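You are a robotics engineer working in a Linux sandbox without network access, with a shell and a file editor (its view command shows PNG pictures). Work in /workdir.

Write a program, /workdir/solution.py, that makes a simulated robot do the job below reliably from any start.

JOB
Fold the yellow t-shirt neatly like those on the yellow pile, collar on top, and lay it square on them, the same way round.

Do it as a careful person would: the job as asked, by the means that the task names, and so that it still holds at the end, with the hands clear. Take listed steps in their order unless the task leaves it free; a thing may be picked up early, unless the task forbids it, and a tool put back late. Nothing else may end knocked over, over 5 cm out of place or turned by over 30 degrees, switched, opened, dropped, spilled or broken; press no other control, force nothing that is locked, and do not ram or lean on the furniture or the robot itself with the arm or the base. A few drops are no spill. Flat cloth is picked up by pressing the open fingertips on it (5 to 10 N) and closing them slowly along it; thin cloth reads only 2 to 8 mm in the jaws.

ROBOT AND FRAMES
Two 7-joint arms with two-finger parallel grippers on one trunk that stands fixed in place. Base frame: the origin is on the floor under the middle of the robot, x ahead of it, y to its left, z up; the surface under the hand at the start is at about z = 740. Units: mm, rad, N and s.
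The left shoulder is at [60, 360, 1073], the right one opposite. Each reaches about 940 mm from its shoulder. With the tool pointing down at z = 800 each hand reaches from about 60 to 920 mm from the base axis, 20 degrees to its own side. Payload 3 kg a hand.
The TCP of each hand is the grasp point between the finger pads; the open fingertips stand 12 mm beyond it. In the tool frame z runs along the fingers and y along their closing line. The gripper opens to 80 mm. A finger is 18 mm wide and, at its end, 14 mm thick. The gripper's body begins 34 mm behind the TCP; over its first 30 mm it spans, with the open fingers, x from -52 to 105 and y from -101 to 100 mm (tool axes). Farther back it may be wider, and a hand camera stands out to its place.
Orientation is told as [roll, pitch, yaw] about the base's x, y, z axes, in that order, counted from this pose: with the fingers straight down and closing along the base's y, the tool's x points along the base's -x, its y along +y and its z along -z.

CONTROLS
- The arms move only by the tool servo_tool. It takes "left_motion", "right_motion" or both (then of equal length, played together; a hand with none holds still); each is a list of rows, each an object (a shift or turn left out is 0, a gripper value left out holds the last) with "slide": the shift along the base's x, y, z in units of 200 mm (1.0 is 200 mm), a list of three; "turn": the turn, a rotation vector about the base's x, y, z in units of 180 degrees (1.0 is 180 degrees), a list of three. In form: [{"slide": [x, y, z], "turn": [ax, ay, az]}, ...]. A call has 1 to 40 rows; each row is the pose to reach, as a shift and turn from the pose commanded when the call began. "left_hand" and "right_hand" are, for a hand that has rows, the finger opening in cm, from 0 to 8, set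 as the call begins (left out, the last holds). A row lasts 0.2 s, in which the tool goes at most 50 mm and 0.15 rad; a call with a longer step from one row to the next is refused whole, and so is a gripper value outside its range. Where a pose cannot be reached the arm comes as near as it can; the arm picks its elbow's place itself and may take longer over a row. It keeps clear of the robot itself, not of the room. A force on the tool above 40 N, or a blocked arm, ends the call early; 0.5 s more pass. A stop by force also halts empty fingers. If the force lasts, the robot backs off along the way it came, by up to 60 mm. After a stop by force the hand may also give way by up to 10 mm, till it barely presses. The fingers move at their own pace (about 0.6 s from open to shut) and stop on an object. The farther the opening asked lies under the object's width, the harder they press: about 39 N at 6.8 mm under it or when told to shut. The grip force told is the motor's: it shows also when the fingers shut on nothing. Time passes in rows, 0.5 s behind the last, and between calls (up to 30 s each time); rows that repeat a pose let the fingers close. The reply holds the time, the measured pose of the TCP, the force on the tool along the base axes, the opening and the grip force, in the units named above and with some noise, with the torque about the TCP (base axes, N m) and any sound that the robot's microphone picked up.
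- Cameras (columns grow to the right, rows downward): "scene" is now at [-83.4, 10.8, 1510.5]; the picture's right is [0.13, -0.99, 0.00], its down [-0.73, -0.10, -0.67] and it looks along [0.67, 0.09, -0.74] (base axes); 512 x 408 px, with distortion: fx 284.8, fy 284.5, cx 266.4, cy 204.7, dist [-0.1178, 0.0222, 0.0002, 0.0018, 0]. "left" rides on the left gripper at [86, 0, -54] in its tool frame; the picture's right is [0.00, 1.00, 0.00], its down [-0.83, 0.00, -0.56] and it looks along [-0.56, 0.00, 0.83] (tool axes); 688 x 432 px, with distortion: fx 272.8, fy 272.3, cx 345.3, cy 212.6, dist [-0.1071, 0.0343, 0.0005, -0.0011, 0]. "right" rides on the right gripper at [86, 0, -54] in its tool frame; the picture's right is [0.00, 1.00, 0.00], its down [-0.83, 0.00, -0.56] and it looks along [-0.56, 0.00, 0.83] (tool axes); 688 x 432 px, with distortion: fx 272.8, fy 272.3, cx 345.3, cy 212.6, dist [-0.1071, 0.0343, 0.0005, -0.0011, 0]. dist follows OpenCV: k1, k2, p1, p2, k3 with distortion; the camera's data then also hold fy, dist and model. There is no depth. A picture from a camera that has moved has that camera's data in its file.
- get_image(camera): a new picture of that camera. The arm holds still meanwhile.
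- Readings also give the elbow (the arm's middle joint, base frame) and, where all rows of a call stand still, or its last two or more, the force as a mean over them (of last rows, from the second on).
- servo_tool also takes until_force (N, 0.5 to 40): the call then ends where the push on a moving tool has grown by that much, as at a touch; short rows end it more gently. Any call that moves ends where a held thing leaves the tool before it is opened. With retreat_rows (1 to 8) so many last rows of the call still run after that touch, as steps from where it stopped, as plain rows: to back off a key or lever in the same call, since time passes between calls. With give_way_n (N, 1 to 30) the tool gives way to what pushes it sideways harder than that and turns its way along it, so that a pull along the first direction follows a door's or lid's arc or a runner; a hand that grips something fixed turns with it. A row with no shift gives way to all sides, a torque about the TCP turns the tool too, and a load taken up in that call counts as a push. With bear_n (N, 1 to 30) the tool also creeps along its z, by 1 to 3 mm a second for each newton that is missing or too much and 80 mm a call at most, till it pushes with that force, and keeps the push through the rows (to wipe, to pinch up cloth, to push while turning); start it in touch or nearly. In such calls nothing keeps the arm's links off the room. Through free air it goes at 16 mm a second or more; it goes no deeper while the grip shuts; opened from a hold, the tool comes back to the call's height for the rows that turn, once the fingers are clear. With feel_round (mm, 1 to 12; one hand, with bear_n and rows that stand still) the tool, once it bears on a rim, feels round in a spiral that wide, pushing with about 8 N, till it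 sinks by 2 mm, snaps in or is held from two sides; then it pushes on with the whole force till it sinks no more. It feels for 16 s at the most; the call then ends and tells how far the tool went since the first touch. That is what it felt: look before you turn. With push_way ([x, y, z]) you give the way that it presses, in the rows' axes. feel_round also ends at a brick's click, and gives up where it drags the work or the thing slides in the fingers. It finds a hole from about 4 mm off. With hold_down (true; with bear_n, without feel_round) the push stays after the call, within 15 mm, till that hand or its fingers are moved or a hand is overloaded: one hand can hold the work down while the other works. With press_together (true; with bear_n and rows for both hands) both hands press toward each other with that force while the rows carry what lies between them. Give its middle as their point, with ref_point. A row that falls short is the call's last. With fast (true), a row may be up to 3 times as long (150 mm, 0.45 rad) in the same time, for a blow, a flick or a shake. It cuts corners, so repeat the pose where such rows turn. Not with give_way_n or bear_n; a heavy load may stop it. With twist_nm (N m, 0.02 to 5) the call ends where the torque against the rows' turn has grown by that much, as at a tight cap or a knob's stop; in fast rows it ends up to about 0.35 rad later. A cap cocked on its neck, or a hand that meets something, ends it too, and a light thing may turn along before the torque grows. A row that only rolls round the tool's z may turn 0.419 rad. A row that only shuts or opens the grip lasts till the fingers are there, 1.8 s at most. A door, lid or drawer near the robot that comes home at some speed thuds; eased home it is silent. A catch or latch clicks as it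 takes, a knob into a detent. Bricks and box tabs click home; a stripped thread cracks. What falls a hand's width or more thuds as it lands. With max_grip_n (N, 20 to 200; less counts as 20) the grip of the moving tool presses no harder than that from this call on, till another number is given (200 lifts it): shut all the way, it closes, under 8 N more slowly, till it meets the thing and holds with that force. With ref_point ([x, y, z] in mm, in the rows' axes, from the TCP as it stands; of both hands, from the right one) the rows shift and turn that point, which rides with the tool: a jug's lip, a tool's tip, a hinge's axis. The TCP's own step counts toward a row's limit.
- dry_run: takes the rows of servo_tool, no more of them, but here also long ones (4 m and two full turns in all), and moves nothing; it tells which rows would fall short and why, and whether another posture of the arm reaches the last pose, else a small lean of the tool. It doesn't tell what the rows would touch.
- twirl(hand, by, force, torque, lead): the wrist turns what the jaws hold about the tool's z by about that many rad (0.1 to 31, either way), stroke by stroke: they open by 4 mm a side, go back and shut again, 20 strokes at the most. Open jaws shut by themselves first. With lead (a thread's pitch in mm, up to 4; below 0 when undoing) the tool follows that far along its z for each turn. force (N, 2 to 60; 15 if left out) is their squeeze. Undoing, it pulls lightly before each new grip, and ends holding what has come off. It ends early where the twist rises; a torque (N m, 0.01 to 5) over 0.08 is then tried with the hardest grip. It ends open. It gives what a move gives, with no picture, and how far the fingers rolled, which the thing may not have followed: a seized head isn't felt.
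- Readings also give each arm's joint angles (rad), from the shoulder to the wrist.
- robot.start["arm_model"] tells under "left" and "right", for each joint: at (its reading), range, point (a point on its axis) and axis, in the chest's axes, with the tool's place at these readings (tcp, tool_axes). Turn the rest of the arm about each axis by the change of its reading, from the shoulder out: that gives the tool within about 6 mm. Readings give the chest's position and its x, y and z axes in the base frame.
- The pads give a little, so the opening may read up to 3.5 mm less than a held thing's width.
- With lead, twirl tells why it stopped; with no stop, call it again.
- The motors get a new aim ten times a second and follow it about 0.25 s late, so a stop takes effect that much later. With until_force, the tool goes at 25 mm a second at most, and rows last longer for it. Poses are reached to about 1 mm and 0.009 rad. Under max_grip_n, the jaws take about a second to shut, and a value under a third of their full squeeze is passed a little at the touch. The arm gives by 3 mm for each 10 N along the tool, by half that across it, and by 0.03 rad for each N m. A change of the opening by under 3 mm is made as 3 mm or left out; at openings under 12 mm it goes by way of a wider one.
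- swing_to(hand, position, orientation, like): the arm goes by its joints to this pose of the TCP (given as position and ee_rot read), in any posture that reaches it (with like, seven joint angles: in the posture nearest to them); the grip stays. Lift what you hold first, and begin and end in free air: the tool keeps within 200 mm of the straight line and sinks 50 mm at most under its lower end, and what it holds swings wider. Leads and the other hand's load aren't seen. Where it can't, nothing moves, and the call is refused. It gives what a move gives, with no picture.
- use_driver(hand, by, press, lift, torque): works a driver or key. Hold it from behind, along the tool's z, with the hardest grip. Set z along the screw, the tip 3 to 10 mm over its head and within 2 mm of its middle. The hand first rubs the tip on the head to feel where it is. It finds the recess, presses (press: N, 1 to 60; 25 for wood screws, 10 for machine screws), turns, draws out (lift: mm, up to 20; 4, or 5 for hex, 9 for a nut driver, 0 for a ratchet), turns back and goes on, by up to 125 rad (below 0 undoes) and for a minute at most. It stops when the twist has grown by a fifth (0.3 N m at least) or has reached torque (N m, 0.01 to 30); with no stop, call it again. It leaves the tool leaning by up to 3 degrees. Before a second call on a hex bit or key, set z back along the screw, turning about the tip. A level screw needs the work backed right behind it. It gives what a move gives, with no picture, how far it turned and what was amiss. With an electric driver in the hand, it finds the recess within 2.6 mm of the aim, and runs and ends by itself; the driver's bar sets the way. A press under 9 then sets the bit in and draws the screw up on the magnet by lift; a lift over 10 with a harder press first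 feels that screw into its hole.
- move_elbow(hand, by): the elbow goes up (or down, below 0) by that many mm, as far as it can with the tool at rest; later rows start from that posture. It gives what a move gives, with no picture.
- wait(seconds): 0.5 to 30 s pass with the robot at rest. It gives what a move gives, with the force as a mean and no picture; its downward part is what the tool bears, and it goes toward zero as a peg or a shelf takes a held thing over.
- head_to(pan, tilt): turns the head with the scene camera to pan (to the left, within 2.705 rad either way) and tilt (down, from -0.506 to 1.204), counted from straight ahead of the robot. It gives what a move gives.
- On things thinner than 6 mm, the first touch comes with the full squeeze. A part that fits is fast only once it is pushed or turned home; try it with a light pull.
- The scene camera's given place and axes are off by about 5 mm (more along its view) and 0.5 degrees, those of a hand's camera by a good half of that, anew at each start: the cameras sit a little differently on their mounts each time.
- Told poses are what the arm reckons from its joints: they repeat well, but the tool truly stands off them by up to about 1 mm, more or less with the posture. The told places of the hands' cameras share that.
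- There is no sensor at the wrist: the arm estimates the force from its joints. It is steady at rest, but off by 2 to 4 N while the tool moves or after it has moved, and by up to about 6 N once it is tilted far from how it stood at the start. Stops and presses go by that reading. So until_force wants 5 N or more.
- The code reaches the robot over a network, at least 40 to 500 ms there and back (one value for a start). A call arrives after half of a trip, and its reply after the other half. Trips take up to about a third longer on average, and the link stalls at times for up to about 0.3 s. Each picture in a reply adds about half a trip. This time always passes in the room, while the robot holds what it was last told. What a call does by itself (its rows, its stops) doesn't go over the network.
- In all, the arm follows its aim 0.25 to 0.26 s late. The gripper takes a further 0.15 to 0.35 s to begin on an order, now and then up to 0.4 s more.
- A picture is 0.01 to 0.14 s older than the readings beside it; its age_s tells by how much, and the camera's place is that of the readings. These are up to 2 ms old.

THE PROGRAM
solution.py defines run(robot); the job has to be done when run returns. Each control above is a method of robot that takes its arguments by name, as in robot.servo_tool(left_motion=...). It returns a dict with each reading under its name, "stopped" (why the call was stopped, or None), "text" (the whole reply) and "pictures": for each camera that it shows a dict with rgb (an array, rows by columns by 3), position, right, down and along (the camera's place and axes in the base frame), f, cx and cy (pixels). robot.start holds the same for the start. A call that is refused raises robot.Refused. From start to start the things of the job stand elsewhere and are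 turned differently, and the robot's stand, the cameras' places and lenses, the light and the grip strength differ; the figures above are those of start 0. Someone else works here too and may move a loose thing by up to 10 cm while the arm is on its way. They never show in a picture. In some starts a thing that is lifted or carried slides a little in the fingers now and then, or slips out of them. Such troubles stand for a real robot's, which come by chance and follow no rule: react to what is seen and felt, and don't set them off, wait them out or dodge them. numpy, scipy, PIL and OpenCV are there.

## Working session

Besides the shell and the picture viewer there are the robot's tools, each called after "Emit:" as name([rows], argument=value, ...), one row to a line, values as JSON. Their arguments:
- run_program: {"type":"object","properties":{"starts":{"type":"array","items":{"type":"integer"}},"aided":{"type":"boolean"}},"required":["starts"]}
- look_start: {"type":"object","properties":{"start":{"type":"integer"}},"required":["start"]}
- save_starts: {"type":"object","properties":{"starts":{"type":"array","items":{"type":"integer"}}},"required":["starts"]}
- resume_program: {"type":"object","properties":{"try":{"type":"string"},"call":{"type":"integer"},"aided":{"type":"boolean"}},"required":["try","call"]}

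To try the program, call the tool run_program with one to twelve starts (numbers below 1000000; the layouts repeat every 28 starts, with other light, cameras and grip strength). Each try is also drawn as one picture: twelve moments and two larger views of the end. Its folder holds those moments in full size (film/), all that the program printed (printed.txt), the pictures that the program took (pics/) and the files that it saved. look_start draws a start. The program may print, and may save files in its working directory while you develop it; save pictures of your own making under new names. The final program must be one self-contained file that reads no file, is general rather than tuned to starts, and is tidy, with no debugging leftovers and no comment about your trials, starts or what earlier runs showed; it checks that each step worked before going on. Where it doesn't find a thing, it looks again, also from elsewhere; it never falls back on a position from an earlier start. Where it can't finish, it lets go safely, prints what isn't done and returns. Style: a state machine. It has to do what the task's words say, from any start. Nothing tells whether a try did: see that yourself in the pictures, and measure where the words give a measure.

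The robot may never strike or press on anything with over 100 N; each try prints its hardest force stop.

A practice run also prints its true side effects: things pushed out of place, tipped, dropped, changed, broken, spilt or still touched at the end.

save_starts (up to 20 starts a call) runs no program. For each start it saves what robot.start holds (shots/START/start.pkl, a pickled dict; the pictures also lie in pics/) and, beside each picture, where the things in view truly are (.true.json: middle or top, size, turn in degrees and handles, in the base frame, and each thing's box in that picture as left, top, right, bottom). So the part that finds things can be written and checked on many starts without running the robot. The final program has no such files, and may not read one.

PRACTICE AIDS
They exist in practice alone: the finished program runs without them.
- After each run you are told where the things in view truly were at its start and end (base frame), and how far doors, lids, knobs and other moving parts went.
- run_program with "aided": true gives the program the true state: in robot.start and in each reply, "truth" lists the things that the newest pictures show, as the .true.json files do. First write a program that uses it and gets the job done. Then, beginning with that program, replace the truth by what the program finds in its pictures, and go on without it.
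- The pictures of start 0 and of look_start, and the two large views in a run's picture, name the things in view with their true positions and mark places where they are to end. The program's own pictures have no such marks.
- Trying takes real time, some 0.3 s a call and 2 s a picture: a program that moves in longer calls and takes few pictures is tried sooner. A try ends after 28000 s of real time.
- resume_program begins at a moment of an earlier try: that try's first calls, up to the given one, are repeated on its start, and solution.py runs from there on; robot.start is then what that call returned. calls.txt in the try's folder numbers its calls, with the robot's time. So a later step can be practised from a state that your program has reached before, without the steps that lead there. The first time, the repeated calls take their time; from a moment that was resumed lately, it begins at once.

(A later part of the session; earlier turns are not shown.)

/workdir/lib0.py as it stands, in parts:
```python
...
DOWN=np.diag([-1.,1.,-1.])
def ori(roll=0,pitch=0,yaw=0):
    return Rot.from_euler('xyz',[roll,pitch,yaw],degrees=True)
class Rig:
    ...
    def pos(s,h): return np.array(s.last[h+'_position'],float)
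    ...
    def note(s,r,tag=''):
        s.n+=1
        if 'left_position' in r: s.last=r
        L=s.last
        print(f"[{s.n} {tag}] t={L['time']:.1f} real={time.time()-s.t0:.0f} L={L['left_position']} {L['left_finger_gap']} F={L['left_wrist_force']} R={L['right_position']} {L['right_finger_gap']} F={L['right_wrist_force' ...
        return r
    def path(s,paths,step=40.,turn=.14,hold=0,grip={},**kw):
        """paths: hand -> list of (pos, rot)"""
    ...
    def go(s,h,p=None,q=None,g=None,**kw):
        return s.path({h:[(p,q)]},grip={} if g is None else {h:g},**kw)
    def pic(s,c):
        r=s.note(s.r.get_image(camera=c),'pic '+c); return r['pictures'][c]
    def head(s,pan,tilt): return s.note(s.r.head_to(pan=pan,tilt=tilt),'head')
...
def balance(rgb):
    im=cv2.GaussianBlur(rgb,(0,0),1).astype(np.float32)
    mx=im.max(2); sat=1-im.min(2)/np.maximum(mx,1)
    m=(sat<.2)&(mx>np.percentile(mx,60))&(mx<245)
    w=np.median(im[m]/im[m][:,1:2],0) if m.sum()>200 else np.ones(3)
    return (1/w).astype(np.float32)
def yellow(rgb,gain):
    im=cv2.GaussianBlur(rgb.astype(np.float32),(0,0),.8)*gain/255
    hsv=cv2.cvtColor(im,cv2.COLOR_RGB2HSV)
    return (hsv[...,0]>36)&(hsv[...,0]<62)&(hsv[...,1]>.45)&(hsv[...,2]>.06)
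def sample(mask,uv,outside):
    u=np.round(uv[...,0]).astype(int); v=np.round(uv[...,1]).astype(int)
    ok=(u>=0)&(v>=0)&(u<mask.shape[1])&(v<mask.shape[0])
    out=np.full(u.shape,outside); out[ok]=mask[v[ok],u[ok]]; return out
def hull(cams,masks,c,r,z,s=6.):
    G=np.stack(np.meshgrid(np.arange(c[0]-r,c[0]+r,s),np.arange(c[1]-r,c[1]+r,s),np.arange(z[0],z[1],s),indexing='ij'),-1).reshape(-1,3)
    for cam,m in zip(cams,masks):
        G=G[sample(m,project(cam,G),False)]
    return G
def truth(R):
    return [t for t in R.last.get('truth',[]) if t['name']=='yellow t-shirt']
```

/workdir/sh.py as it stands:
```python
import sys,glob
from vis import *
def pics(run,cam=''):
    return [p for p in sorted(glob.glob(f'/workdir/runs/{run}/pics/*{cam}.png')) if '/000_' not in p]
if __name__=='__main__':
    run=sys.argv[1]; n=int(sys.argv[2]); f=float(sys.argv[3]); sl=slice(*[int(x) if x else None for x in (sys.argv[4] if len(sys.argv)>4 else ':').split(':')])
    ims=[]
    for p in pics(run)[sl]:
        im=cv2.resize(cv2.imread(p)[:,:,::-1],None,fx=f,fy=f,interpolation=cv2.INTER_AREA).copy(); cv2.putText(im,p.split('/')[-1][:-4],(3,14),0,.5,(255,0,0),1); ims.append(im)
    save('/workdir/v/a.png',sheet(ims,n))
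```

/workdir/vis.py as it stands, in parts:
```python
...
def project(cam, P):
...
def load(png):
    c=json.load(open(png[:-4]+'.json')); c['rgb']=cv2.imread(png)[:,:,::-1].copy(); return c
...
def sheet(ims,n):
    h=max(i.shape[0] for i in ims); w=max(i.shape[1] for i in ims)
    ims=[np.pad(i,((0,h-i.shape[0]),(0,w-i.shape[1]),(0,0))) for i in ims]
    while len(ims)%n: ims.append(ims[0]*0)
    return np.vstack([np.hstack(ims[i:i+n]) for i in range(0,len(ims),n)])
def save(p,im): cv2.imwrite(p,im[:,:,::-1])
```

View /workdir/v/a.png

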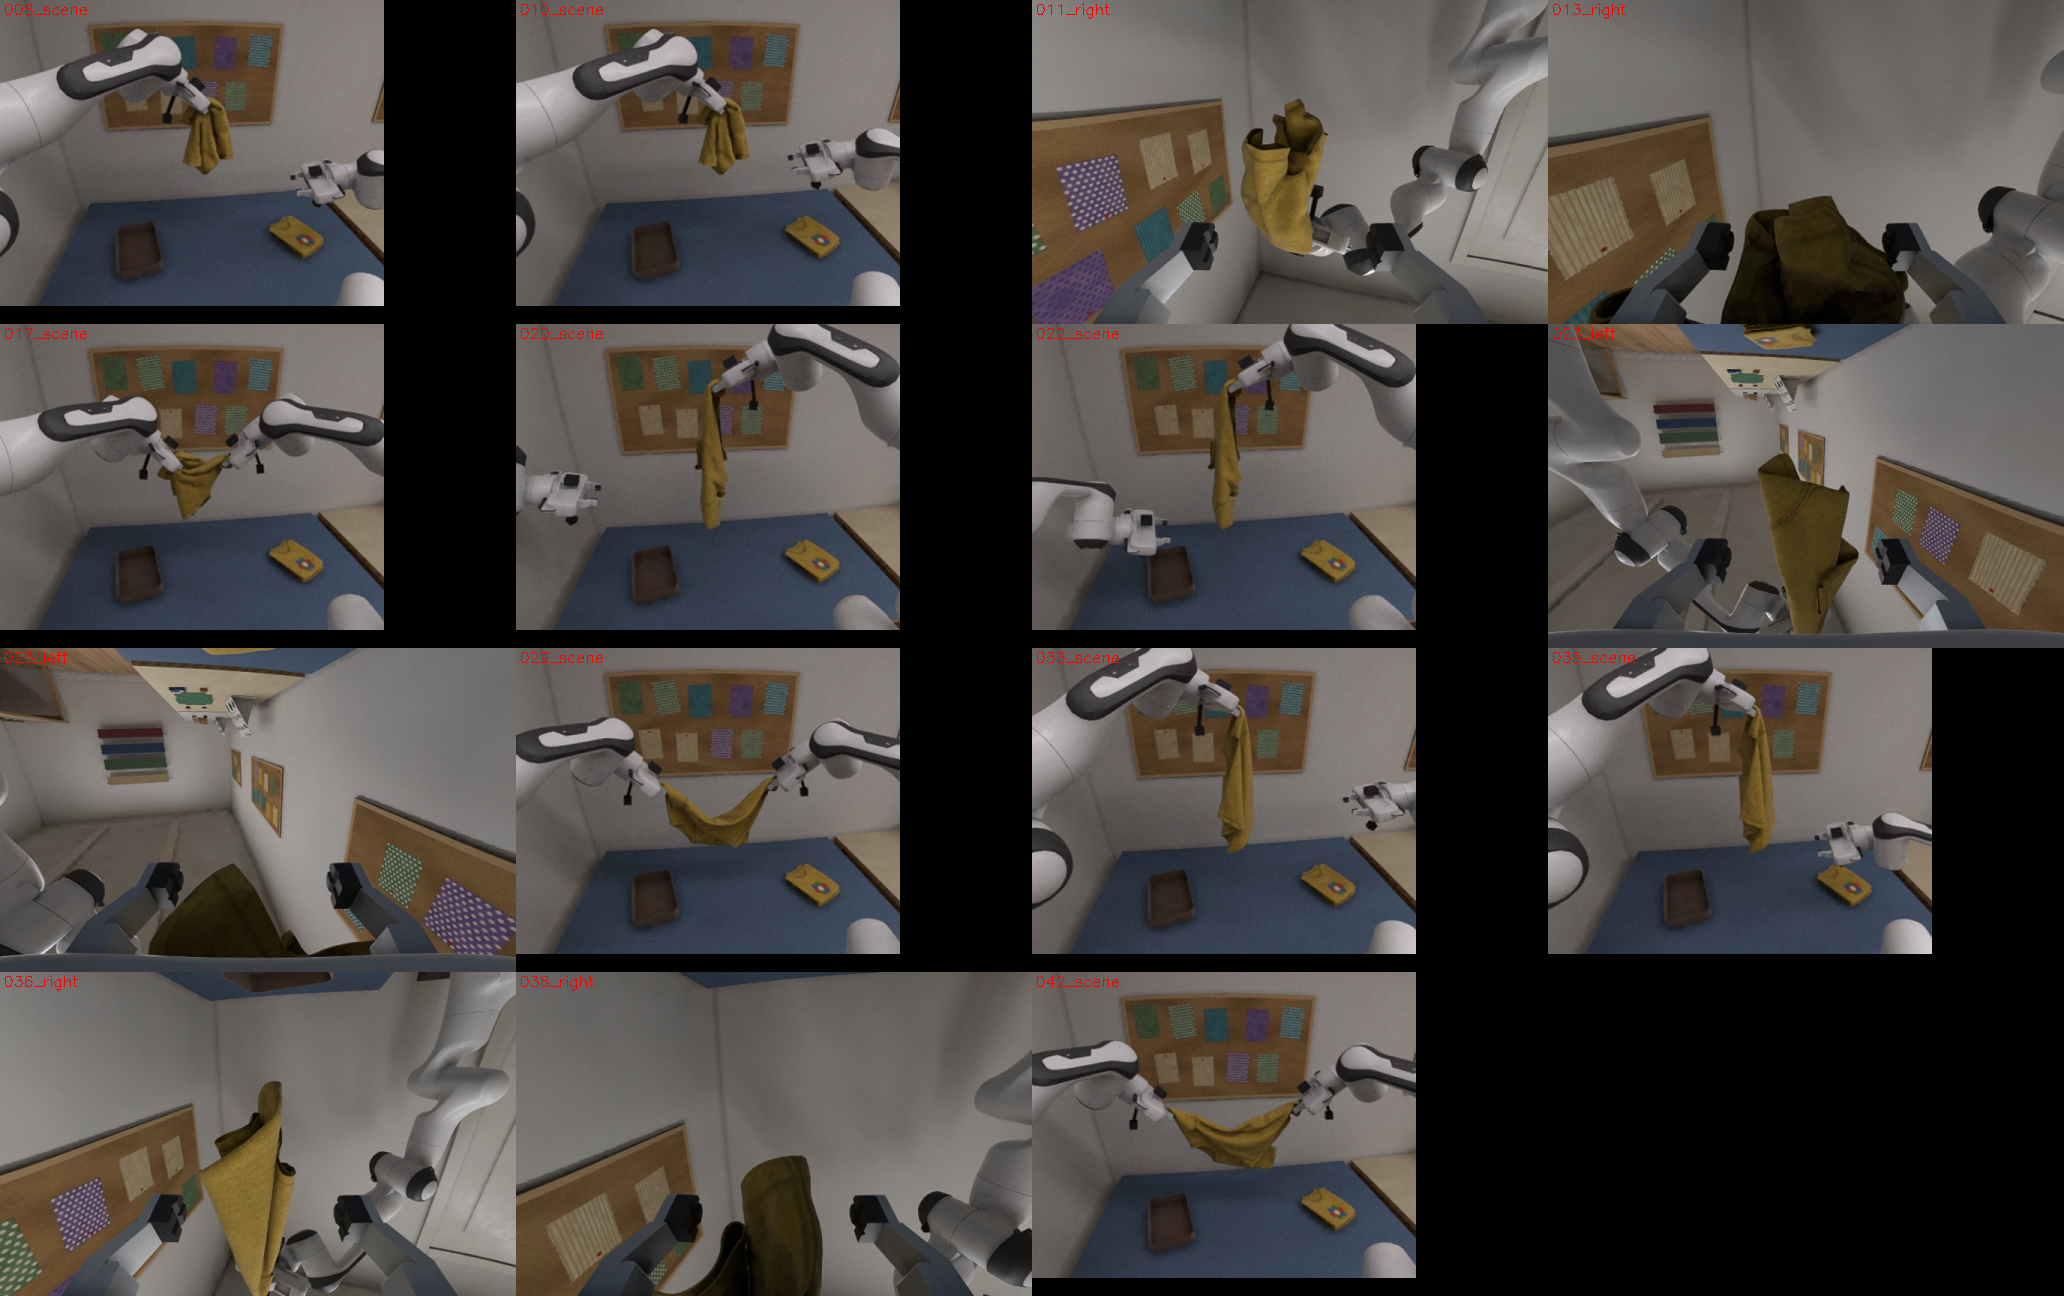

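```bash
cd /workdir; python3 sh.py 004_start7 4 .75; cp v/a.png v/b.png; python3 -c "
from sh import *
ims=[]
for r in ('004_start1','004_start2','004_start7'):
    p=pics(r,'scene')
    for q in (p[-4],p[-3],p[-1]):
        ims.append(cv2.resize(load(q)['rgb'][60:290,130:400],None,fx=2.4,fy=2.4,interpolation=cv2.INTER_CUBIC))
save('v/a.png',sheet(ims,3))"
```

```text
(no output)
```

View /workdir/v/a.png

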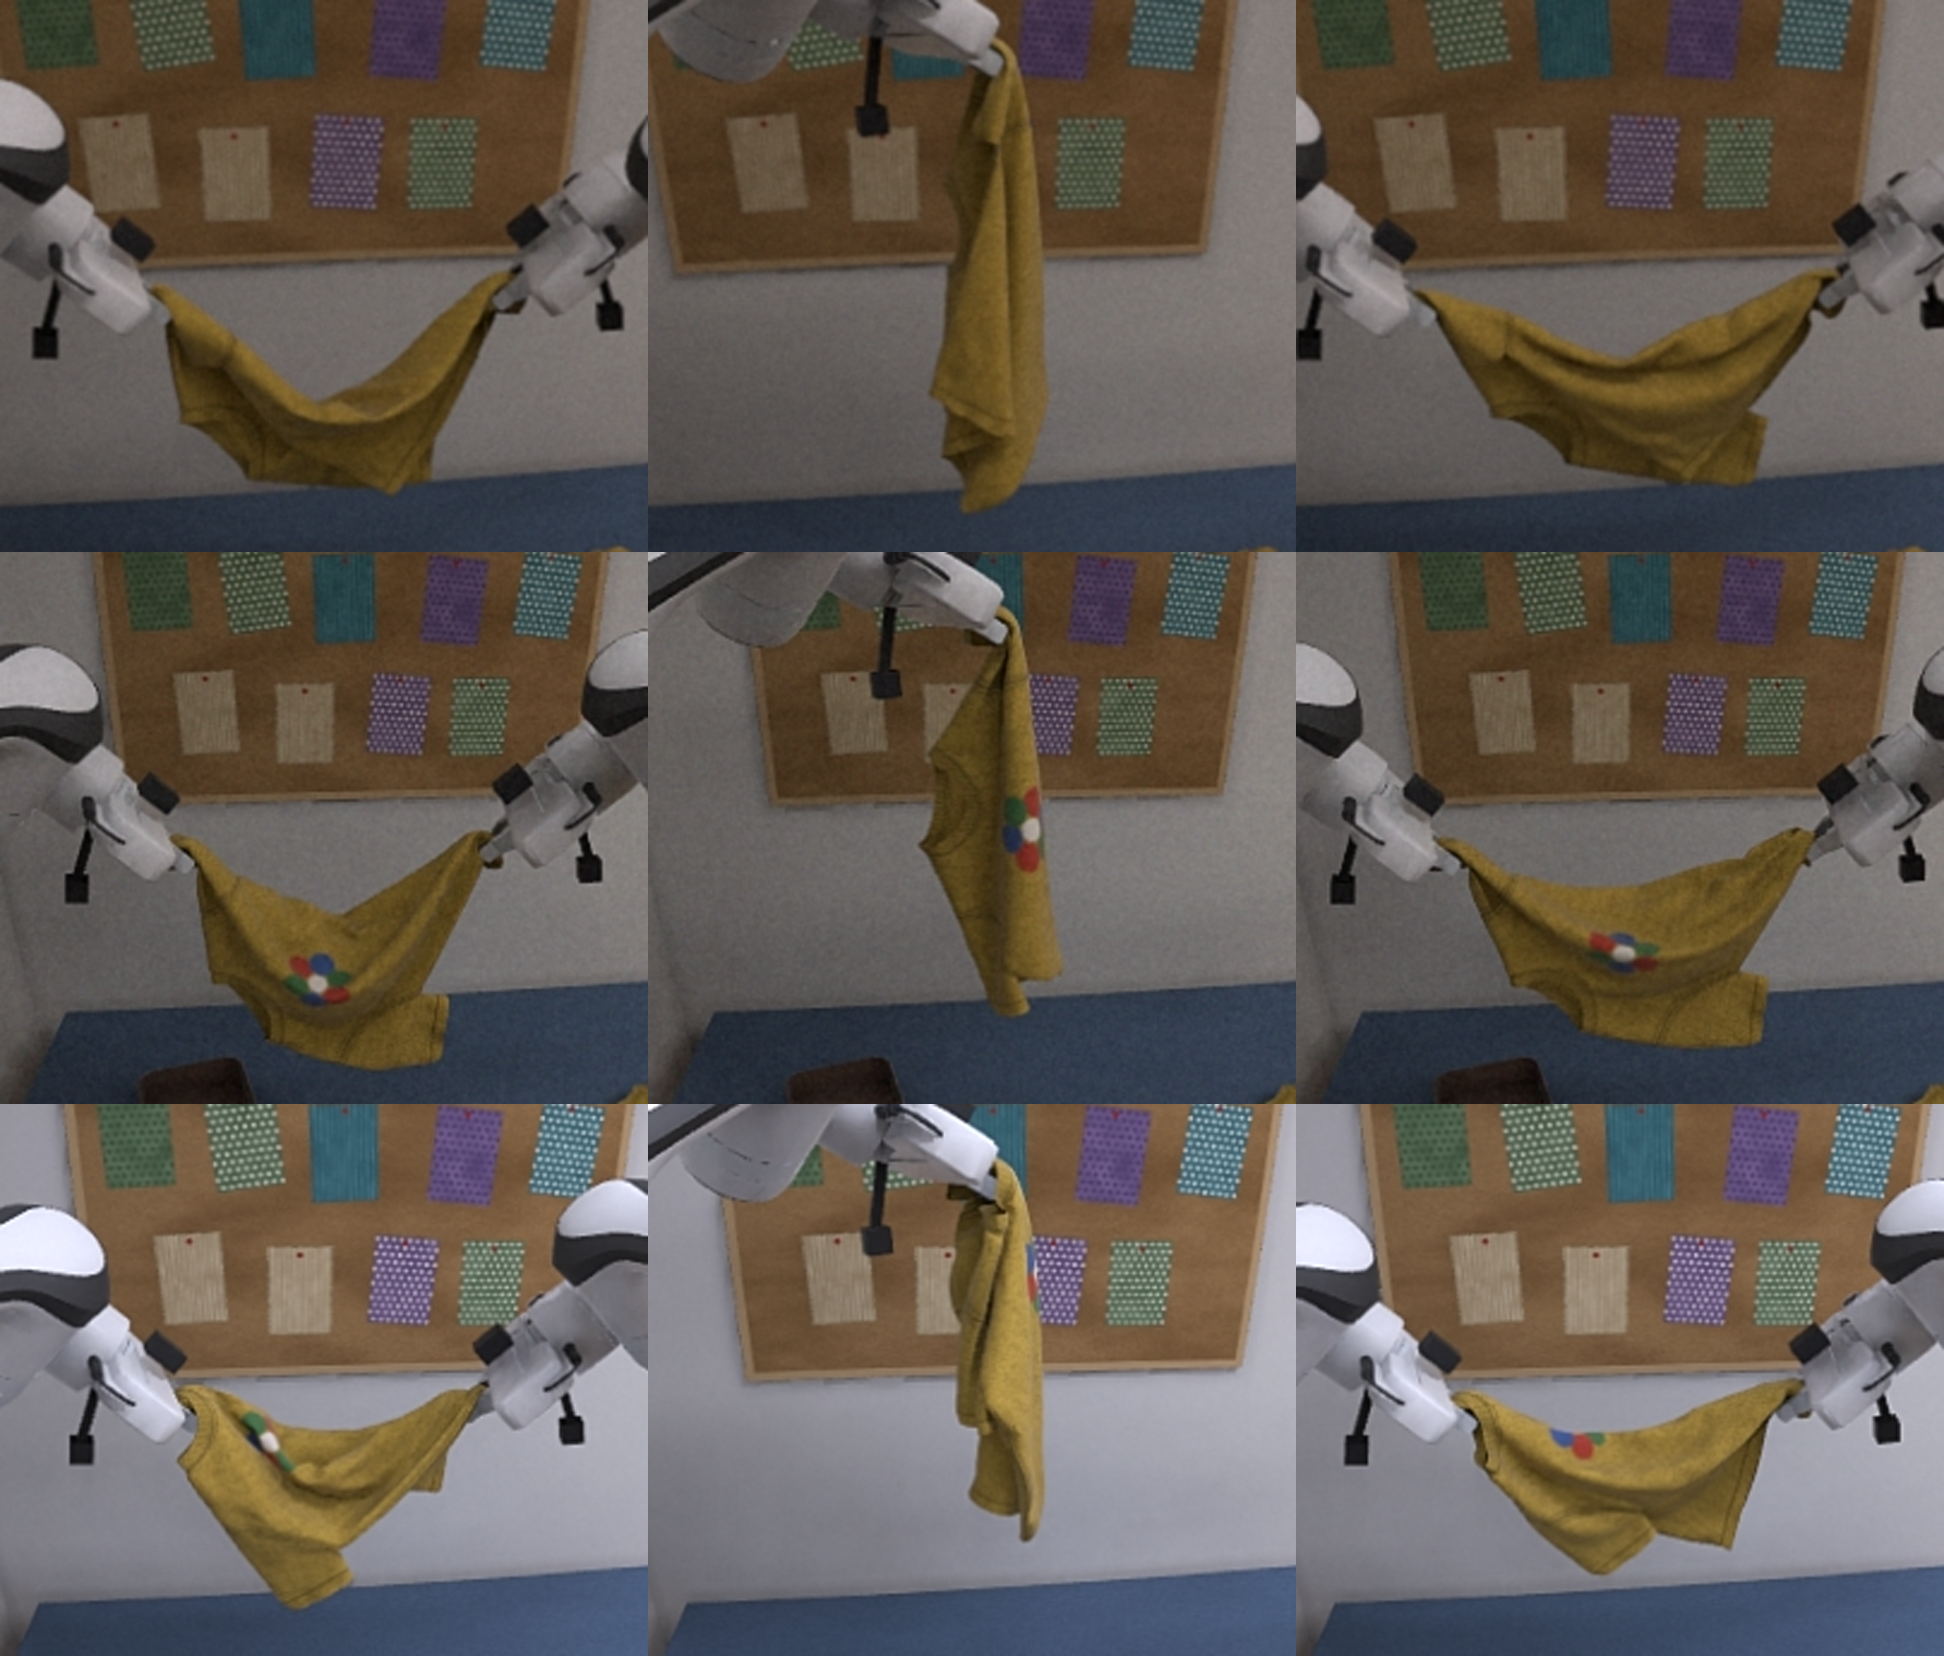

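View /workdir/v/b.png

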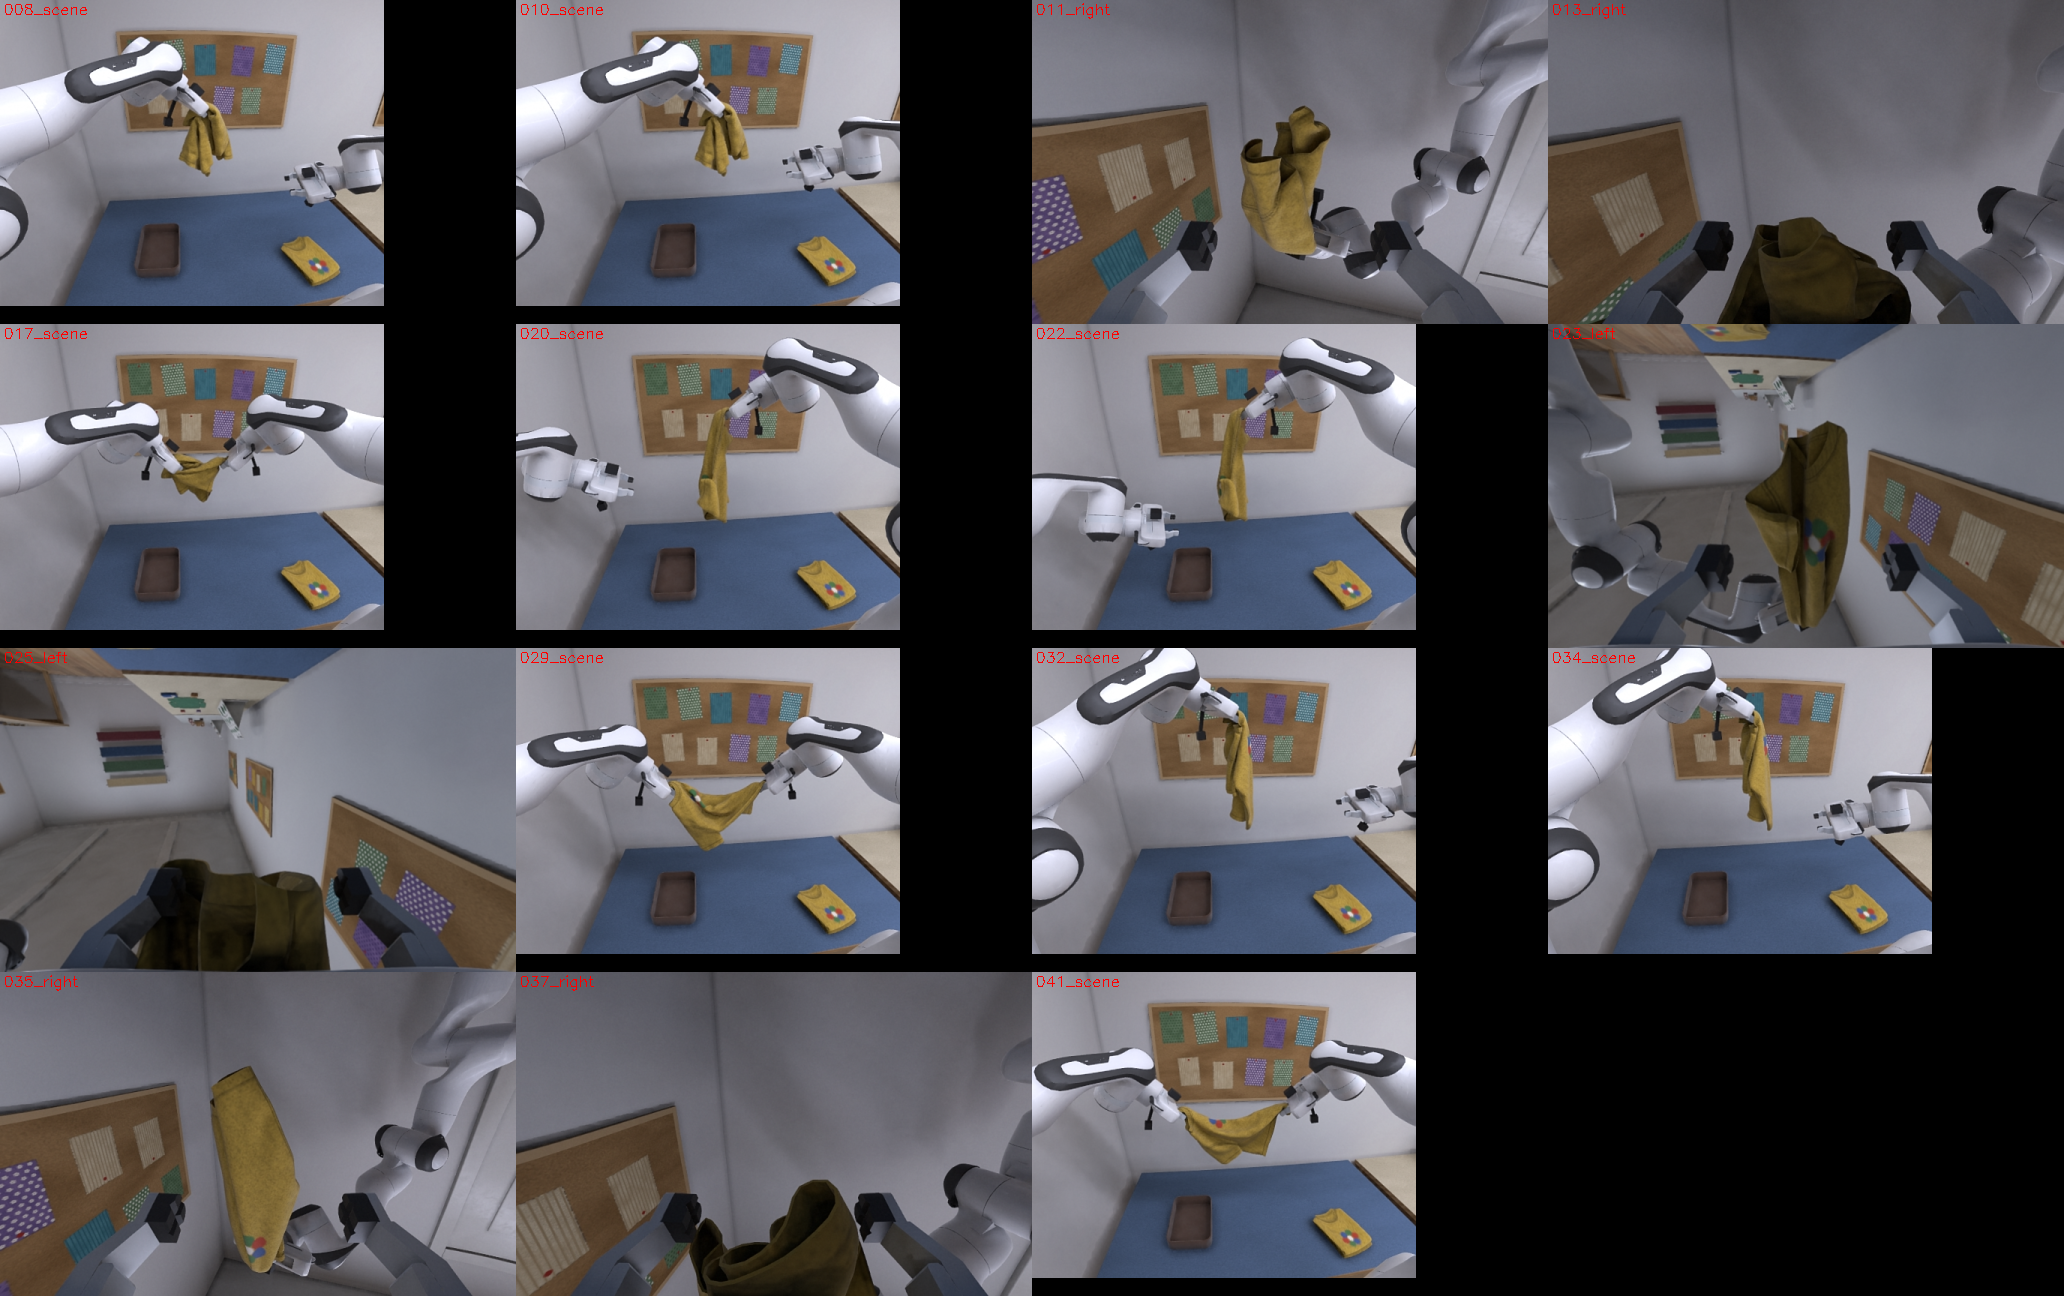

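```bash
cd /workdir; cat >> lib0.py <<'EOF'
SG={'left':1,'right':-1}
OT={'left':'right','right':'left'}
HANDS=('left','right')
def side(h,pitch=-75,yaw=75): return ori(0,pitch,-yaw*SG[h])
def shoulder(h): return np.array([60,360*SG[h],1073.])
def stretch_of(h,p,q):
    M=q.as_matrix()@DOWN; z=M[:,2]; w=np.array(p,float)-207*z
    d=w-shoulder(h); d=d-z*(d@z); d/=np.linalg.norm(d)
    return np.linalg.norm(w-88*d-shoulder(h))
def lean(h,p,yaw,least=0,most=22,lim=690):
    for t in range(least,most+1,2):
        for s in (-1,1):
            if (s<0 or t>least) and stretch_of(h,p,ori(0,s*t,yaw))<lim: return ori(0,s*t,yaw)
    return min((ori(0,-most,yaw),ori(0,most,yaw)),key=lambda q:stretch_of(h,p,q))
def wrap(a): return (a+180)%360-180
def yaw_for(h,p,close):
    az=np.degrees(np.arctan2(p[1]-360*SG[h],p[0]-60))
    y=np.degrees(np.arctan2(close[1],close[0]))-90
    pref=az-20*SG[h]
    return pref+(y-pref+90)%180-90
def unit(v): v=np.asarray(v,float); return v/np.linalg.norm(v)
def perp(v): return np.array([-v[1],v[0]])
def which_start(robot):
    import pickle
    for s in range(28):
        d=pickle.load(open(f'/workdir/shots/{s}/start.pkl','rb'))
        if np.allclose(d['left_position'],robot.start['left_position'],atol=1): return s
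    return -1
EOF
cat > solution.py <<'EOF'
import sys,os
sys.path.insert(0,'/workdir')
from lib0 import *
STARTS=[1,6,8,10,12,15,17,18,24,27,9,20]
def tr(R):
    t=truth(R); print('TRUTH',[(x['own_corners'],x['neck'],x['lies_open']) for x in t]); return t[0] if t else None
def flower(cam,gain):
    im=cv2.GaussianBlur(cam['rgb'].astype(np.float32),(0,0),.6)*gain/255
    hsv=cv2.cvtColor(im,cv2.COLOR_RGB2HSV)
    return ((hsv[...,0]<14)|(hsv[...,0]>345))&(hsv[...,1]>.45)
def pinch(R,pts,opening,mode):
    qs={h:lean(h,[*p,752],yaw_for(h,p,c)) for h,(p,c) in pts.items()}
    R.path({h:[([*p,830],qs[h]),([*p,775],qs[h]),([*p,758],qs[h])] for h,(p,c) in pts.items()},grip={h:opening for h in pts},step=48)
    if mode=='bear':
        R.path({h:[(None,None)] for h in pts},hold=3,bear_n=8)
        R.path({h:[(None,None)] for h in pts},hold=0,bear_n=8,grip={h:0 for h in pts})
    else:
        R.path({h:[([*p,751],qs[h])] for h,(p,c) in pts.items()},hold=1)
        R.path({h:[([*p,751],qs[h])] for h,(p,c) in pts.items()},grip={h:0 for h in pts})
    return qs
def run(robot):
    R=Rig(robot); P=robot.start['pictures']
    st=which_start(robot); v=STARTS.index(st) if st in STARTS else 0
    mode=('bear','pos')[v%2]; opening=(40,60)[v//2%2]
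    print('VARIANT',st,mode,opening)
    gain={c:balance(P[c]['rgb']) for c in P}
    c=np.array(truth(R)[0]['centre'])
    yc=c[1]-130-250
    H=np.array([560.,-80.])
    R.path({'left':[([c[0],c[1],880],ori()),([c[0],c[1],810],ori())],'right':[([480,-400,1200],side('right'))]*2},step=48)
    R.go('left',g=0)
    R.path({'left':[([c[0]-60,c[1],1150],ori(0,-20,0)),([*H,1400],side('left',-30))]},step=48)
    R.head(-.1,.5)
    h='left'; Ls=[]
    for k in range(5):
        o=OT[h]; top_=R.pos(h)
        sc=R.pic('scene'); tr(R); ms=yellow(sc['rgb'],gain['scene'])
        G=np.array([[top_[0],top_[1]+dy,z] for dy in range(-120,121,5) for z in range(900,int(top_[2]),5)],float)
        G=G[sample(ms,project(sc,G),False)]
        z=max(G[:,2].min(),900); print('guess',z)
        d=side(o).as_matrix()@DOWN[:,2]
        R.go(o,np.array([*top_[:2],z])-d*250,side(o),g=80,step=48)
        hc=R.pic(o); mh=yellow(hc['rgb'],gain[o])
        sc=R.pic('scene'); ms=yellow(sc['rgb'],gain['scene']); tr(R)
        G=hull([sc,hc],[ms,mh],top_,150,(z-80,z+100),5)
        z0=np.sort(G[:,2])[5]; tip=np.median(G[(G[:,2]<z0+14)],0); tip[2]=z0+20
        print('tip',tip,np.ptp(G[(G[:,2]<z0+14)],axis=0))
        R.path({o:[(tip-d*100,None),(tip+d*5,None)]},step=45)
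        R.go(o,g=0)
        L=np.linalg.norm(tip-top_); print('L',L); Ls.append(L)
        if L>425 or k==4: break
        w=L*.4
        R.path({h:[([H[0],H[1]+SG[h]*w,1330],side(h,-45))],o:[([H[0],H[1]+SG[o]*w,1330],side(o,-45))]},step=48)
        R.path({h:[(None,None)]*4+[([480,H[1]+SG[h]*380,1200],side(h))],o:[(None,None)]*4+[([*H,1500],side(o,-40))]},step=48,hold=2,grip={h:80})
        h=o
    w=L/2
    R.path({h:[([H[0],H[1]+SG[h]*w*.9,1250],side(h,-40)),([700,yc+SG[h]*w,1080],side(h,-20,80))] for h in HANDS},step=45,hold=2)
    R.head(-.15,.8)
    R.pic('scene'); t=tr(R)
    R.path({h:[([x,yc+SG[h]*w,z],side(h,-10,85)) for x,z in ((660,1010),(470,820),(430,790))] for h in HANDS},step=35)
    R.pic('scene'); t=tr(R)
    C=np.array(t['own_corners'])
    dist={h:np.linalg.norm(C-R.pos(h),axis=1) for h in HANDS}
    a=min(HANDS,key=lambda h:dist[h][:2].min()); s=OT[a]
    i1=2+int(np.argmax(dist[s][2:])); print('hem hand',a,dist)
    R.path({a:[(None,None)]*4+[(R.pos(a)+[0,30*SG[a],60],None),([520,yc+SG[a]*80,1080],ori(0,10,0))]},grip={a:80},step=48)
    R.pic(a); t=tr(R); C=np.array(t['own_corners'])
    e=unit((C[i1]-t['neck'])[:2]); n=perp(e); n*=np.sign(n@(np.array(t['centre'])-C[i1])[:2])
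    p=C[i1][:2]-e*22+n*10
    pinch(R,{a:(p,n)},opening,mode)
    R.pic(a); tr(R)
    R.path({h:[(R.pos(h)+[0,0,100],None),([600,yc+SG[h]*175,1180],side(h,-15,85))] for h in HANDS},step=45)
    R.pic('scene'); tr(R)
    R.path({h:[([600,yc+SG[h]*225,1180],side(h,-15,85))] for h in HANDS},step=5,until_force=6)
    w=abs(R.pos('left')[1]-R.pos('right')[1])/2-6
    sc=R.pic('scene'); tr(R)
    G=np.array([[600,yc+dy,z] for dy in range(-100,101,4) for z in range(950,1150,4)],float)
    red=sample(flower(sc,gain['scene']),project(sc,G),False).sum(); print('red',red,'w',w)
    if red>8: way=((740,1150),(720,1110),(700,1060),(440,790),(400,765))
    else: way=((370,1150),(390,1110),(410,1060),(670,790),(710,765))
    R.path({h:[([x,yc+SG[h]*w,z],lean(h,[x,yc+SG[h]*w,z],-85*SG[h],least=10,most=22)) for x,z in way] for h in HANDS},step=35)
    R.path({h:[(None,None)]*4+[(R.pos(h)+[0,20*SG[h],70],None),([430,yc+SG[h]*170,1150],ori(0,10,0))] for h in HANDS},grip={h:45 for h in HANDS},step=48)
    R.path({h:[(None,None)] for h in HANDS},grip={h:80 for h in HANDS})
    R.pic('left'); R.pic('right'); R.pic('scene'); tr(R)
EOF
```

```text
(no output)
```

Emit:
run_program(starts=[1,6,8,10,12,15,17,18,24,27,9,20], aided=true)

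```text
start 1: the program ran to its end; ended at 135 s after 63 calls; force stops 0; side effects: none; picture: runs/005_start1/film.png
truly, at the start (base frame, mm): yellow t-shirt middle [600.0, 200.0, 778.0], its own corners (two of the hem, then the upper outer ends) [[584.0, 167.0, 746.0], [580.0, 226.0, 746.0], [552.0, 280.0, 746.0], [651.0, 167.0, 746.0]], the middle of its top edge [601.0, 244.0, 792.0], 18% lying open; felt basket middle [592.0, 209.0, 770.0], turned -77.0 degrees
truly, at the end (base frame, mm): yellow t-shirt middle [584.0, -224.0, 753.0], its own corners (two of the hem, then the upper outer ends) [[448.0, -303.0, 743.0], [469.0, -284.0, 747.0], [697.0, -252.0, 757.0], [724.0, -259.0, 750.0]], the middle of its top edge [731.0, -105.0, 752.0], 39% lying open
ics=[]
[52 servo] t=109.6 real=1133 L=[429.6, 4.0, 790.5] 3.9 F=[0.8, -0.2, -1.5] R=[586.7, -71.9, 756.6] 3.9 F=[0.3, -2.0, 7.3] stop=None pics=[]
[53 pic right] t=109.6 real=1137 L=[429.6, 4.0, 790.5] 3.9 F=[0.8, -0.2, -1.5] R=[586.7, -71.9, 756.6] 3.9 F=[0.3, -2.0, 7.3] stop=None pics=['right']
TRUTH [([[470.0, -381.0, 750.0], [473.0, -372.0, 742.0], [602.0, -77.0, 743.0], [610.0, -77.0, 763.0]], [425.0, 18.0, 800.0], 0.36)]
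[54 servo] t=112.1 real=1154 L=[430.1, 3.7, 831.7] 3.9 F=[1.3, -0.8, -0.8] R=[586.2, -70.6, 821.1] 3.9 F=[1.0, -0.3, 0.7] stop=None pics=[]
[55 pic scene] t=112.1 real=1159 L=[430.1, 3.7, 831.7] 3.9 F=[1.3, -0.8, -0.8] R=[586.2, -70.6, 821.1] 3.9 F=[1.0, -0.3, 0.7] stop=None pics=['scene']
TRUTH [([[479.0, -370.0, 752.0], [484.0, -362.0, 742.0], [601.0, -76.0, 807.0], [610.0, -76.0, 827.0]], [425.0, 17.0, 841.0], 0.35)]
[56 servo] t=119.3 real=1217 L=[478.1, 13.2, 929.0] 3.9 F=[2.8, -4.6, -0.8] R=[589.6, -159.9, 919.9] 3.9 F=[-1.1, 2.9, 0.8] stop=stopped in row 29 (left hand): the force on the tool changed by as much as was asked; the commanded pose now lies on the row's line, as far along as the tool got pics=[]
[57 pic scene] t=119.3 real=1220 L=[478.1, 13.2, 929.0] 3.9 F=[2.8, -4.6, -0.8] R=[589.6, -159.9, 919.9] 3.9 F=[-1.1, 2.9, 0.8] stop=None pics=['scene']
TRUTH [([[472.0, -330.0, 757.0], [481.0, -326.0, 742.0], [606.0, -156.0, 907.0], [614.0, -156.0, 928.0]], [473.0, 27.0, 938.0], 0.28)]
red 0 w 80.55
[58 servo] t=126.4 real=1270 L=[708.4, -99.0, 765.5] 3.9 F=[0.5, -4.7, -0.4] R=[710.8, -262.0, 765.9] 3.9 F=[0.7, 1.9, 2.7] stop=None pics=[]
[59 servo] t=131.2 real=1291 L=[430.4, -8.1, 1148.5] 45.1 F=[0.3, -0.9, -3.0] R=[429.5, -350.8, 1148.6] 44.9 F=[0.8, -0.5, 0.1] stop=None pics=[]
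[60 servo] t=133.4 real=1292 L=[430.2, -8.5, 1148.6] 80.0 F=[0.4, -1.3, -2.2] R=[429.5, -350.6, 1148.8] 79.8 F=[1.0, -0.2, -0.1] stop=None pics=[]
[61 pic left] t=133.4 real=1294 L=[430.2, -8.5, 1148.6] 80.0 F=[0.4, -1.3, -2.2] R=[429.5, -350.6, 1148.8] 79.8 F=[1.0, -0.2, -0.1] stop=None pics=['left']
[62 pic right] t=133.4 real=1295 L=[430.2, -8.5, 1148.6] 80.0 F=[0.4, -1.3, -2.2] R=[429.5, -350.6, 1148.8] 79.8 F=[1.0, -0.2, -0.1] stop=None pics=['right']
[63 pic scene] t=133.4 real=1296 L=[430.2, -8.5, 1148.6] 80.0 F=[0.4, -1.3, -2.2] R=[429.5, -350.6, 1148.8] 79.8 F=[1.0, -0.2, -0.1] stop=None pics=['scene']
TRUTH [([[448.0, -303.0, 743.0], [469.0, -284.0, 747.0], [697.0, -252.0, 757.0], [724.0, -259.0, 750.0]], [731.0, -105.0, 752.0], 0.39)]

start 6: the program ran to its end; ended at 88 s after 47 calls; force stops 0; side effects: none; picture: runs/005_start6/film.png
truly, at the start (base frame, mm): yellow t-shirt middle [657.0, 184.0, 778.0], its own corners (two of the hem, then the upper outer ends) [[630.0, 159.0, 746.0], [647.0, 216.0, 746.0], [639.0, 275.0, 746.0], [693.0, 136.0, 746.0]], the middle of its top edge [672.0, 226.0, 792.0], 18% lying open; felt basket middle [652.0, 195.0, 770.0], turned -97.0 degrees
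truly, at the end (base frame, mm): yellow t-shirt middle [549.0, -220.0, 749.0], its own corners (two of the hem, then the upper outer ends) [[658.0, -159.0, 742.0], [707.0, -345.0, 760.0], [409.0, -390.0, 751.0], [540.0, -17.0, 741.0]], the middle of its top edge [430.0, -203.0, 755.0], 65% lying open; folded yellow t-shirt middle [636.0, -466.0, 771.0], turned -77.0 degrees
69.5 real=745 L=[428.9, 25.7, 789.9] 2.0 F=[1.6, 0.2, 0.1] R=[580.2, -133.7, 755.8] 7.3 F=[-4.2, -4.1, 21.0] stop=None pics=[]
[37 pic right] t=69.5 real=748 L=[428.9, 25.7, 789.9] 2.0 F=[1.6, 0.2, 0.1] R=[580.2, -133.7, 755.8] 7.3 F=[-4.2, -4.1, 21.0] stop=None pics=['right']
TRUTH [([[559.0, -389.0, 742.0], [419.0, -398.0, 761.0], [597.0, -146.0, 752.0], [599.0, -118.0, 741.0]], [429.0, 27.0, 798.0], 0.49)]
[38 servo] t=74.3 real=821 L=[596.1, -31.1, 1180.1] 1.8 F=[0.6, -21.9, -0.9] R=[597.9, -360.0, 1169.9] 4.6 F=[-0.1, 22.6, 0.6] stop=None pics=[]
[39 pic scene] t=74.3 real=823 L=[596.1, -31.1, 1180.1] 1.8 F=[0.6, -21.9, -0.9] R=[597.9, -360.0, 1169.9] 4.6 F=[-0.1, 22.6, 0.6] stop=None pics=['scene']
TRUTH [([[662.0, -184.0, 761.0], [621.0, -321.0, 838.0], [598.0, -358.0, 1167.0], [667.0, -23.0, 953.0]], [595.0, -67.0, 1169.0], 0.16)]
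[40 servo] t=75.7 real=834 L=[593.0, -34.5, 1180.1] 1.8 F=[0.5, -16.7, -2.2] R=[597.7, -356.8, 1170.7] 4.6 F=[-0.7, 14.4, 1.1] stop=stopped in row 3 (left hand): the force on the tool changed by as much as was asked; the commanded pose now lies on the row's line, as far along as the tool got pics=[]
[41 pic scene] t=75.7 real=836 L=[593.0, -34.5, 1180.1] 1.8 F=[0.5, -16.7, -2.2] R=[597.7, -356.8, 1170.7] 4.6 F=[-0.7, 14.4, 1.1] stop=None pics=['scene']
TRUTH [([[619.0, -153.0, 742.0], [632.0, -318.0, 834.0], [597.0, -354.0, 1168.0], [561.0, -15.0, 943.0]], [590.0, -73.0, 1171.0], 0.15)]
red 55 w 155.15
[42 servo] t=80.8 real=882 L=[402.3, -39.2, 767.0] 1.8 F=[0.5, -15.0, -0.4] R=[401.5, -354.4, 765.0] 4.6 F=[0.0, 12.0, 1.2] stop=None pics=[]
[43 servo] t=86.2 real=914 L=[429.7, -20.7, 1147.8] 44.9 F=[1.9, -0.2, -1.1] R=[428.6, -369.9, 1149.1] 45.5 F=[-1.1, -1.2, 1.0] stop=None pics=[]
[44 servo] t=87.7 real=916 L=[429.7, -20.8, 1147.7] 79.9 F=[2.0, -0.2, -1.1] R=[428.8, -369.9, 1149.0] 80.1 F=[-1.2, -1.3, 1.0] stop=None pics=[]
[45 pic left] t=87.7 real=918 L=[429.7, -20.8, 1147.7] 79.9 F=[2.0, -0.2, -1.1] R=[428.8, -369.9, 1149.0] 80.1 F=[-1.2, -1.3, 1.0] stop=None pics=['left']
[46 pic right] t=87.7 real=919 L=[429.7, -20.8, 1147.7] 79.9 F=[2.0, -0.2, -1.1] R=[428.8, -369.9, 1149.0] 80.1 F=[-1.2, -1.3, 1.0] stop=None pics=['right']
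[47 pic scene] t=87.7 real=920 L=[429.7, -20.8, 1147.7] 79.9 F=[2.0, -0.2, -1.1] R=[428.8, -369.9, 1149.0] 80.1 F=[-1.2, -1.3, 1.0] stop=None pics=['scene']
TRUTH [([[658.0, -159.0, 742.0], [707.0, -345.0, 760.0], [409.0, -390.0, 751.0], [540.0, -17.0, 741.0]], [430.0, -203.0, 755.0], 0.65)]

start 8: the program ran to its end; ended at 77 s after 39 calls; force stops 0; side effects: none; picture: runs/005_start8/film.png
truly, at the start (base frame, mm): yellow t-shirt middle [556.0, 245.0, 778.0], its own corners (two of the hem, then the upper outer ends) [[523.0, 230.0, 746.0], [557.0, 278.0, 746.0], [569.0, 337.0, 746.0], [575.0, 188.0, 746.0]], the middle of its top edge [584.0, 279.0, 792.0], 19% lying open; felt basket middle [555.0, 257.0, 770.0], turned -116.0 degrees
truly, at the end (base frame, mm): yellow t-shirt middle [643.0, -219.0, 753.0], its own corners (two of the hem, then the upper outer ends) [[471.0, -307.0, 742.0], [711.0, -234.0, 743.0], [756.0, -111.0, 770.0], [732.0, -306.0, 760.0]], the middle of its top edge [597.0, -164.0, 756.0], 37% lying open
top=None pics=[]
[28 servo] t=54.8 real=737 L=[429.5, 90.6, 789.9] 2.1 F=[2.7, 2.1, -1.2] R=[574.8, -106.4, 756.2] 4.8 F=[0.0, 0.6, 7.2] stop=None pics=[]
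[29 pic right] t=54.8 real=743 L=[429.5, 90.6, 789.9] 2.1 F=[2.7, 2.1, -1.2] R=[574.8, -106.4, 756.2] 4.8 F=[0.0, 0.6, 7.2] stop=None pics=['right']
TRUTH [([[453.0, -385.0, 746.0], [648.0, -152.0, 746.0], [428.0, 109.0, 795.0], [595.0, -112.0, 748.0]], [429.0, 35.0, 757.0], 0.37)]
[30 servo] t=59.8 real=821 L=[599.3, 37.8, 1179.8] 2.1 F=[0.5, -3.8, -1.3] R=[598.3, -308.7, 1177.0] 3.6 F=[0.7, 6.4, 0.4] stop=None pics=[]
[31 pic scene] t=59.8 real=826 L=[599.3, 37.8, 1179.8] 2.1 F=[0.5, -3.8, -1.3] R=[598.3, -308.7, 1177.0] 3.6 F=[0.7, 6.4, 0.4] stop=None pics=['scene']
TRUTH [([[689.0, -289.0, 877.0], [610.0, -231.0, 1157.0], [599.0, 44.0, 1189.0], [597.0, -290.0, 1175.0]], [530.0, -154.0, 1086.0], 0.23)]
[32 servo] t=61.7 real=845 L=[599.2, 41.6, 1180.1] 2.1 F=[3.2, -5.0, -0.4] R=[598.5, -313.4, 1177.5] 3.6 F=[0.9, 6.7, 0.9] stop=stopped in row 4 (left hand): the force on the tool changed by as much as was asked; the commanded pose now lies on the row's line, as far along as the tool got pics=[]
[33 pic scene] t=61.7 real=849 L=[599.2, 41.6, 1180.1] 2.1 F=[3.2, -5.0, -0.4] R=[598.5, -313.4, 1177.5] 3.6 F=[0.9, 6.7, 0.9] stop=None pics=['scene']
TRUTH [([[666.0, -293.0, 873.0], [614.0, -236.0, 1160.0], [599.0, 47.0, 1189.0], [597.0, -295.0, 1176.0]], [530.0, -156.0, 1090.0], 0.23)]
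red 0 w 171.5
[34 servo] t=67.8 real=919 L=[710.4, 37.1, 766.1] 2.1 F=[2.1, -4.4, -2.5] R=[711.2, -306.7, 766.5] 3.6 F=[-0.3, 4.6, 0.5] stop=None pics=[]
[35 servo] t=73.7 real=966 L=[431.7, 37.4, 1148.8] 44.6 F=[1.2, 0.8, -1.5] R=[430.7, -306.9, 1147.9] 45.2 F=[-0.4, -1.0, 0.1] stop=None pics=[]
[36 servo] t=75.9 real=968 L=[430.6, 37.5, 1148.7] 79.6 F=[1.6, 0.2, -1.6] R=[429.9, -306.8, 1147.7] 80.0 F=[0.0, -0.6, -0.4] stop=None pics=[]
[37 pic left] t=75.9 real=970 L=[430.6, 37.5, 1148.7] 79.6 F=[1.6, 0.2, -1.6] R=[429.9, -306.8, 1147.7] 80.0 F=[0.0, -0.6, -0.4] stop=None pics=['left']
[38 pic right] t=75.9 real=971 L=[430.6, 37.5, 1148.7] 79.6 F=[1.6, 0.2, -1.6] R=[429.9, -306.8, 1147.7] 80.0 F=[0.0, -0.6, -0.4] stop=None pics=['right']
[39 pic scene] t=75.9 real=972 L=[430.6, 37.5, 1148.7] 79.6 F=[1.6, 0.2, -1.6] R=[429.9, -306.8, 1147.7] 80.0 F=[0.0, -0.6, -0.4] stop=None pics=['scene']
TRUTH [([[471.0, -307.0, 742.0], [711.0, -234.0, 743.0], [756.0, -111.0, 770.0], [732.0, -306.0, 760.0]], [597.0, -164.0, 756.0], 0.37)]

start 10: the program ran to its end; ended at 118 s after 63 calls; force stops 0; side effects: none; picture: runs/005_start10/film.png
truly, at the start (base frame, mm): yellow t-shirt middle [558.0, 246.0, 778.0], its own corners (two of the hem, then the upper outer ends) [[525.0, 231.0, 746.0], [559.0, 279.0, 746.0], [571.0, 339.0, 746.0], [578.0, 189.0, 746.0]], the middle of its top edge [586.0, 281.0, 792.0], 19% lying open; felt basket middle [557.0, 258.0, 770.0], turned -115.0 degrees
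truly, at the end (base frame, mm): yellow t-shirt middle [593.0, -372.0, 760.0], its own corners (two of the hem, then the upper outer ends) [[430.0, -294.0, 748.0], [651.0, -357.0, 742.0], [527.0, -361.0, 766.0], [701.0, -334.0, 760.0]], the middle of its top edge [499.0, -373.0, 748.0], 29% lying open
9] stop=None pics=[]
[52 servo] t=96.6 real=1098 L=[430.0, 53.4, 790.3] 3.6 F=[-0.8, -0.6, 0.3] R=[589.7, -87.5, 756.7] 10.9 F=[-4.8, -4.1, 26.5] stop=None pics=[]
[53 pic right] t=96.6 real=1101 L=[430.0, 53.4, 790.3] 3.6 F=[-0.8, -0.6, 0.3] R=[589.7, -87.5, 756.7] 10.9 F=[-4.8, -4.1, 26.5] stop=None pics=['right']
TRUTH [([[451.0, -341.0, 742.0], [648.0, -182.0, 752.0], [538.0, 51.0, 754.0], [607.0, -95.0, 745.0]], [429.0, 57.0, 775.0], 0.45)]
[54 servo] t=101.2 real=1160 L=[600.4, 41.5, 1178.1] 0.0 F=[-0.3, 1.0, -0.5] R=[597.7, -306.8, 1166.8] 4.3 F=[-0.1, 0.6, -0.9] stop=stopped in row 19 (left hand): the held thing left the tool; the commanded pose is now the measured one pics=[]
[55 pic scene] t=101.2 real=1162 L=[600.4, 41.5, 1178.1] 0.0 F=[-0.3, 1.0, -0.5] R=[597.7, -306.8, 1166.8] 4.3 F=[-0.1, 0.6, -0.9] stop=None pics=['scene']
TRUTH [([[567.0, -258.0, 854.0], [631.0, -293.0, 1070.0], [628.0, -330.0, 984.0], [598.0, -291.0, 1159.0]], [584.0, -392.0, 942.0], 0.17)]
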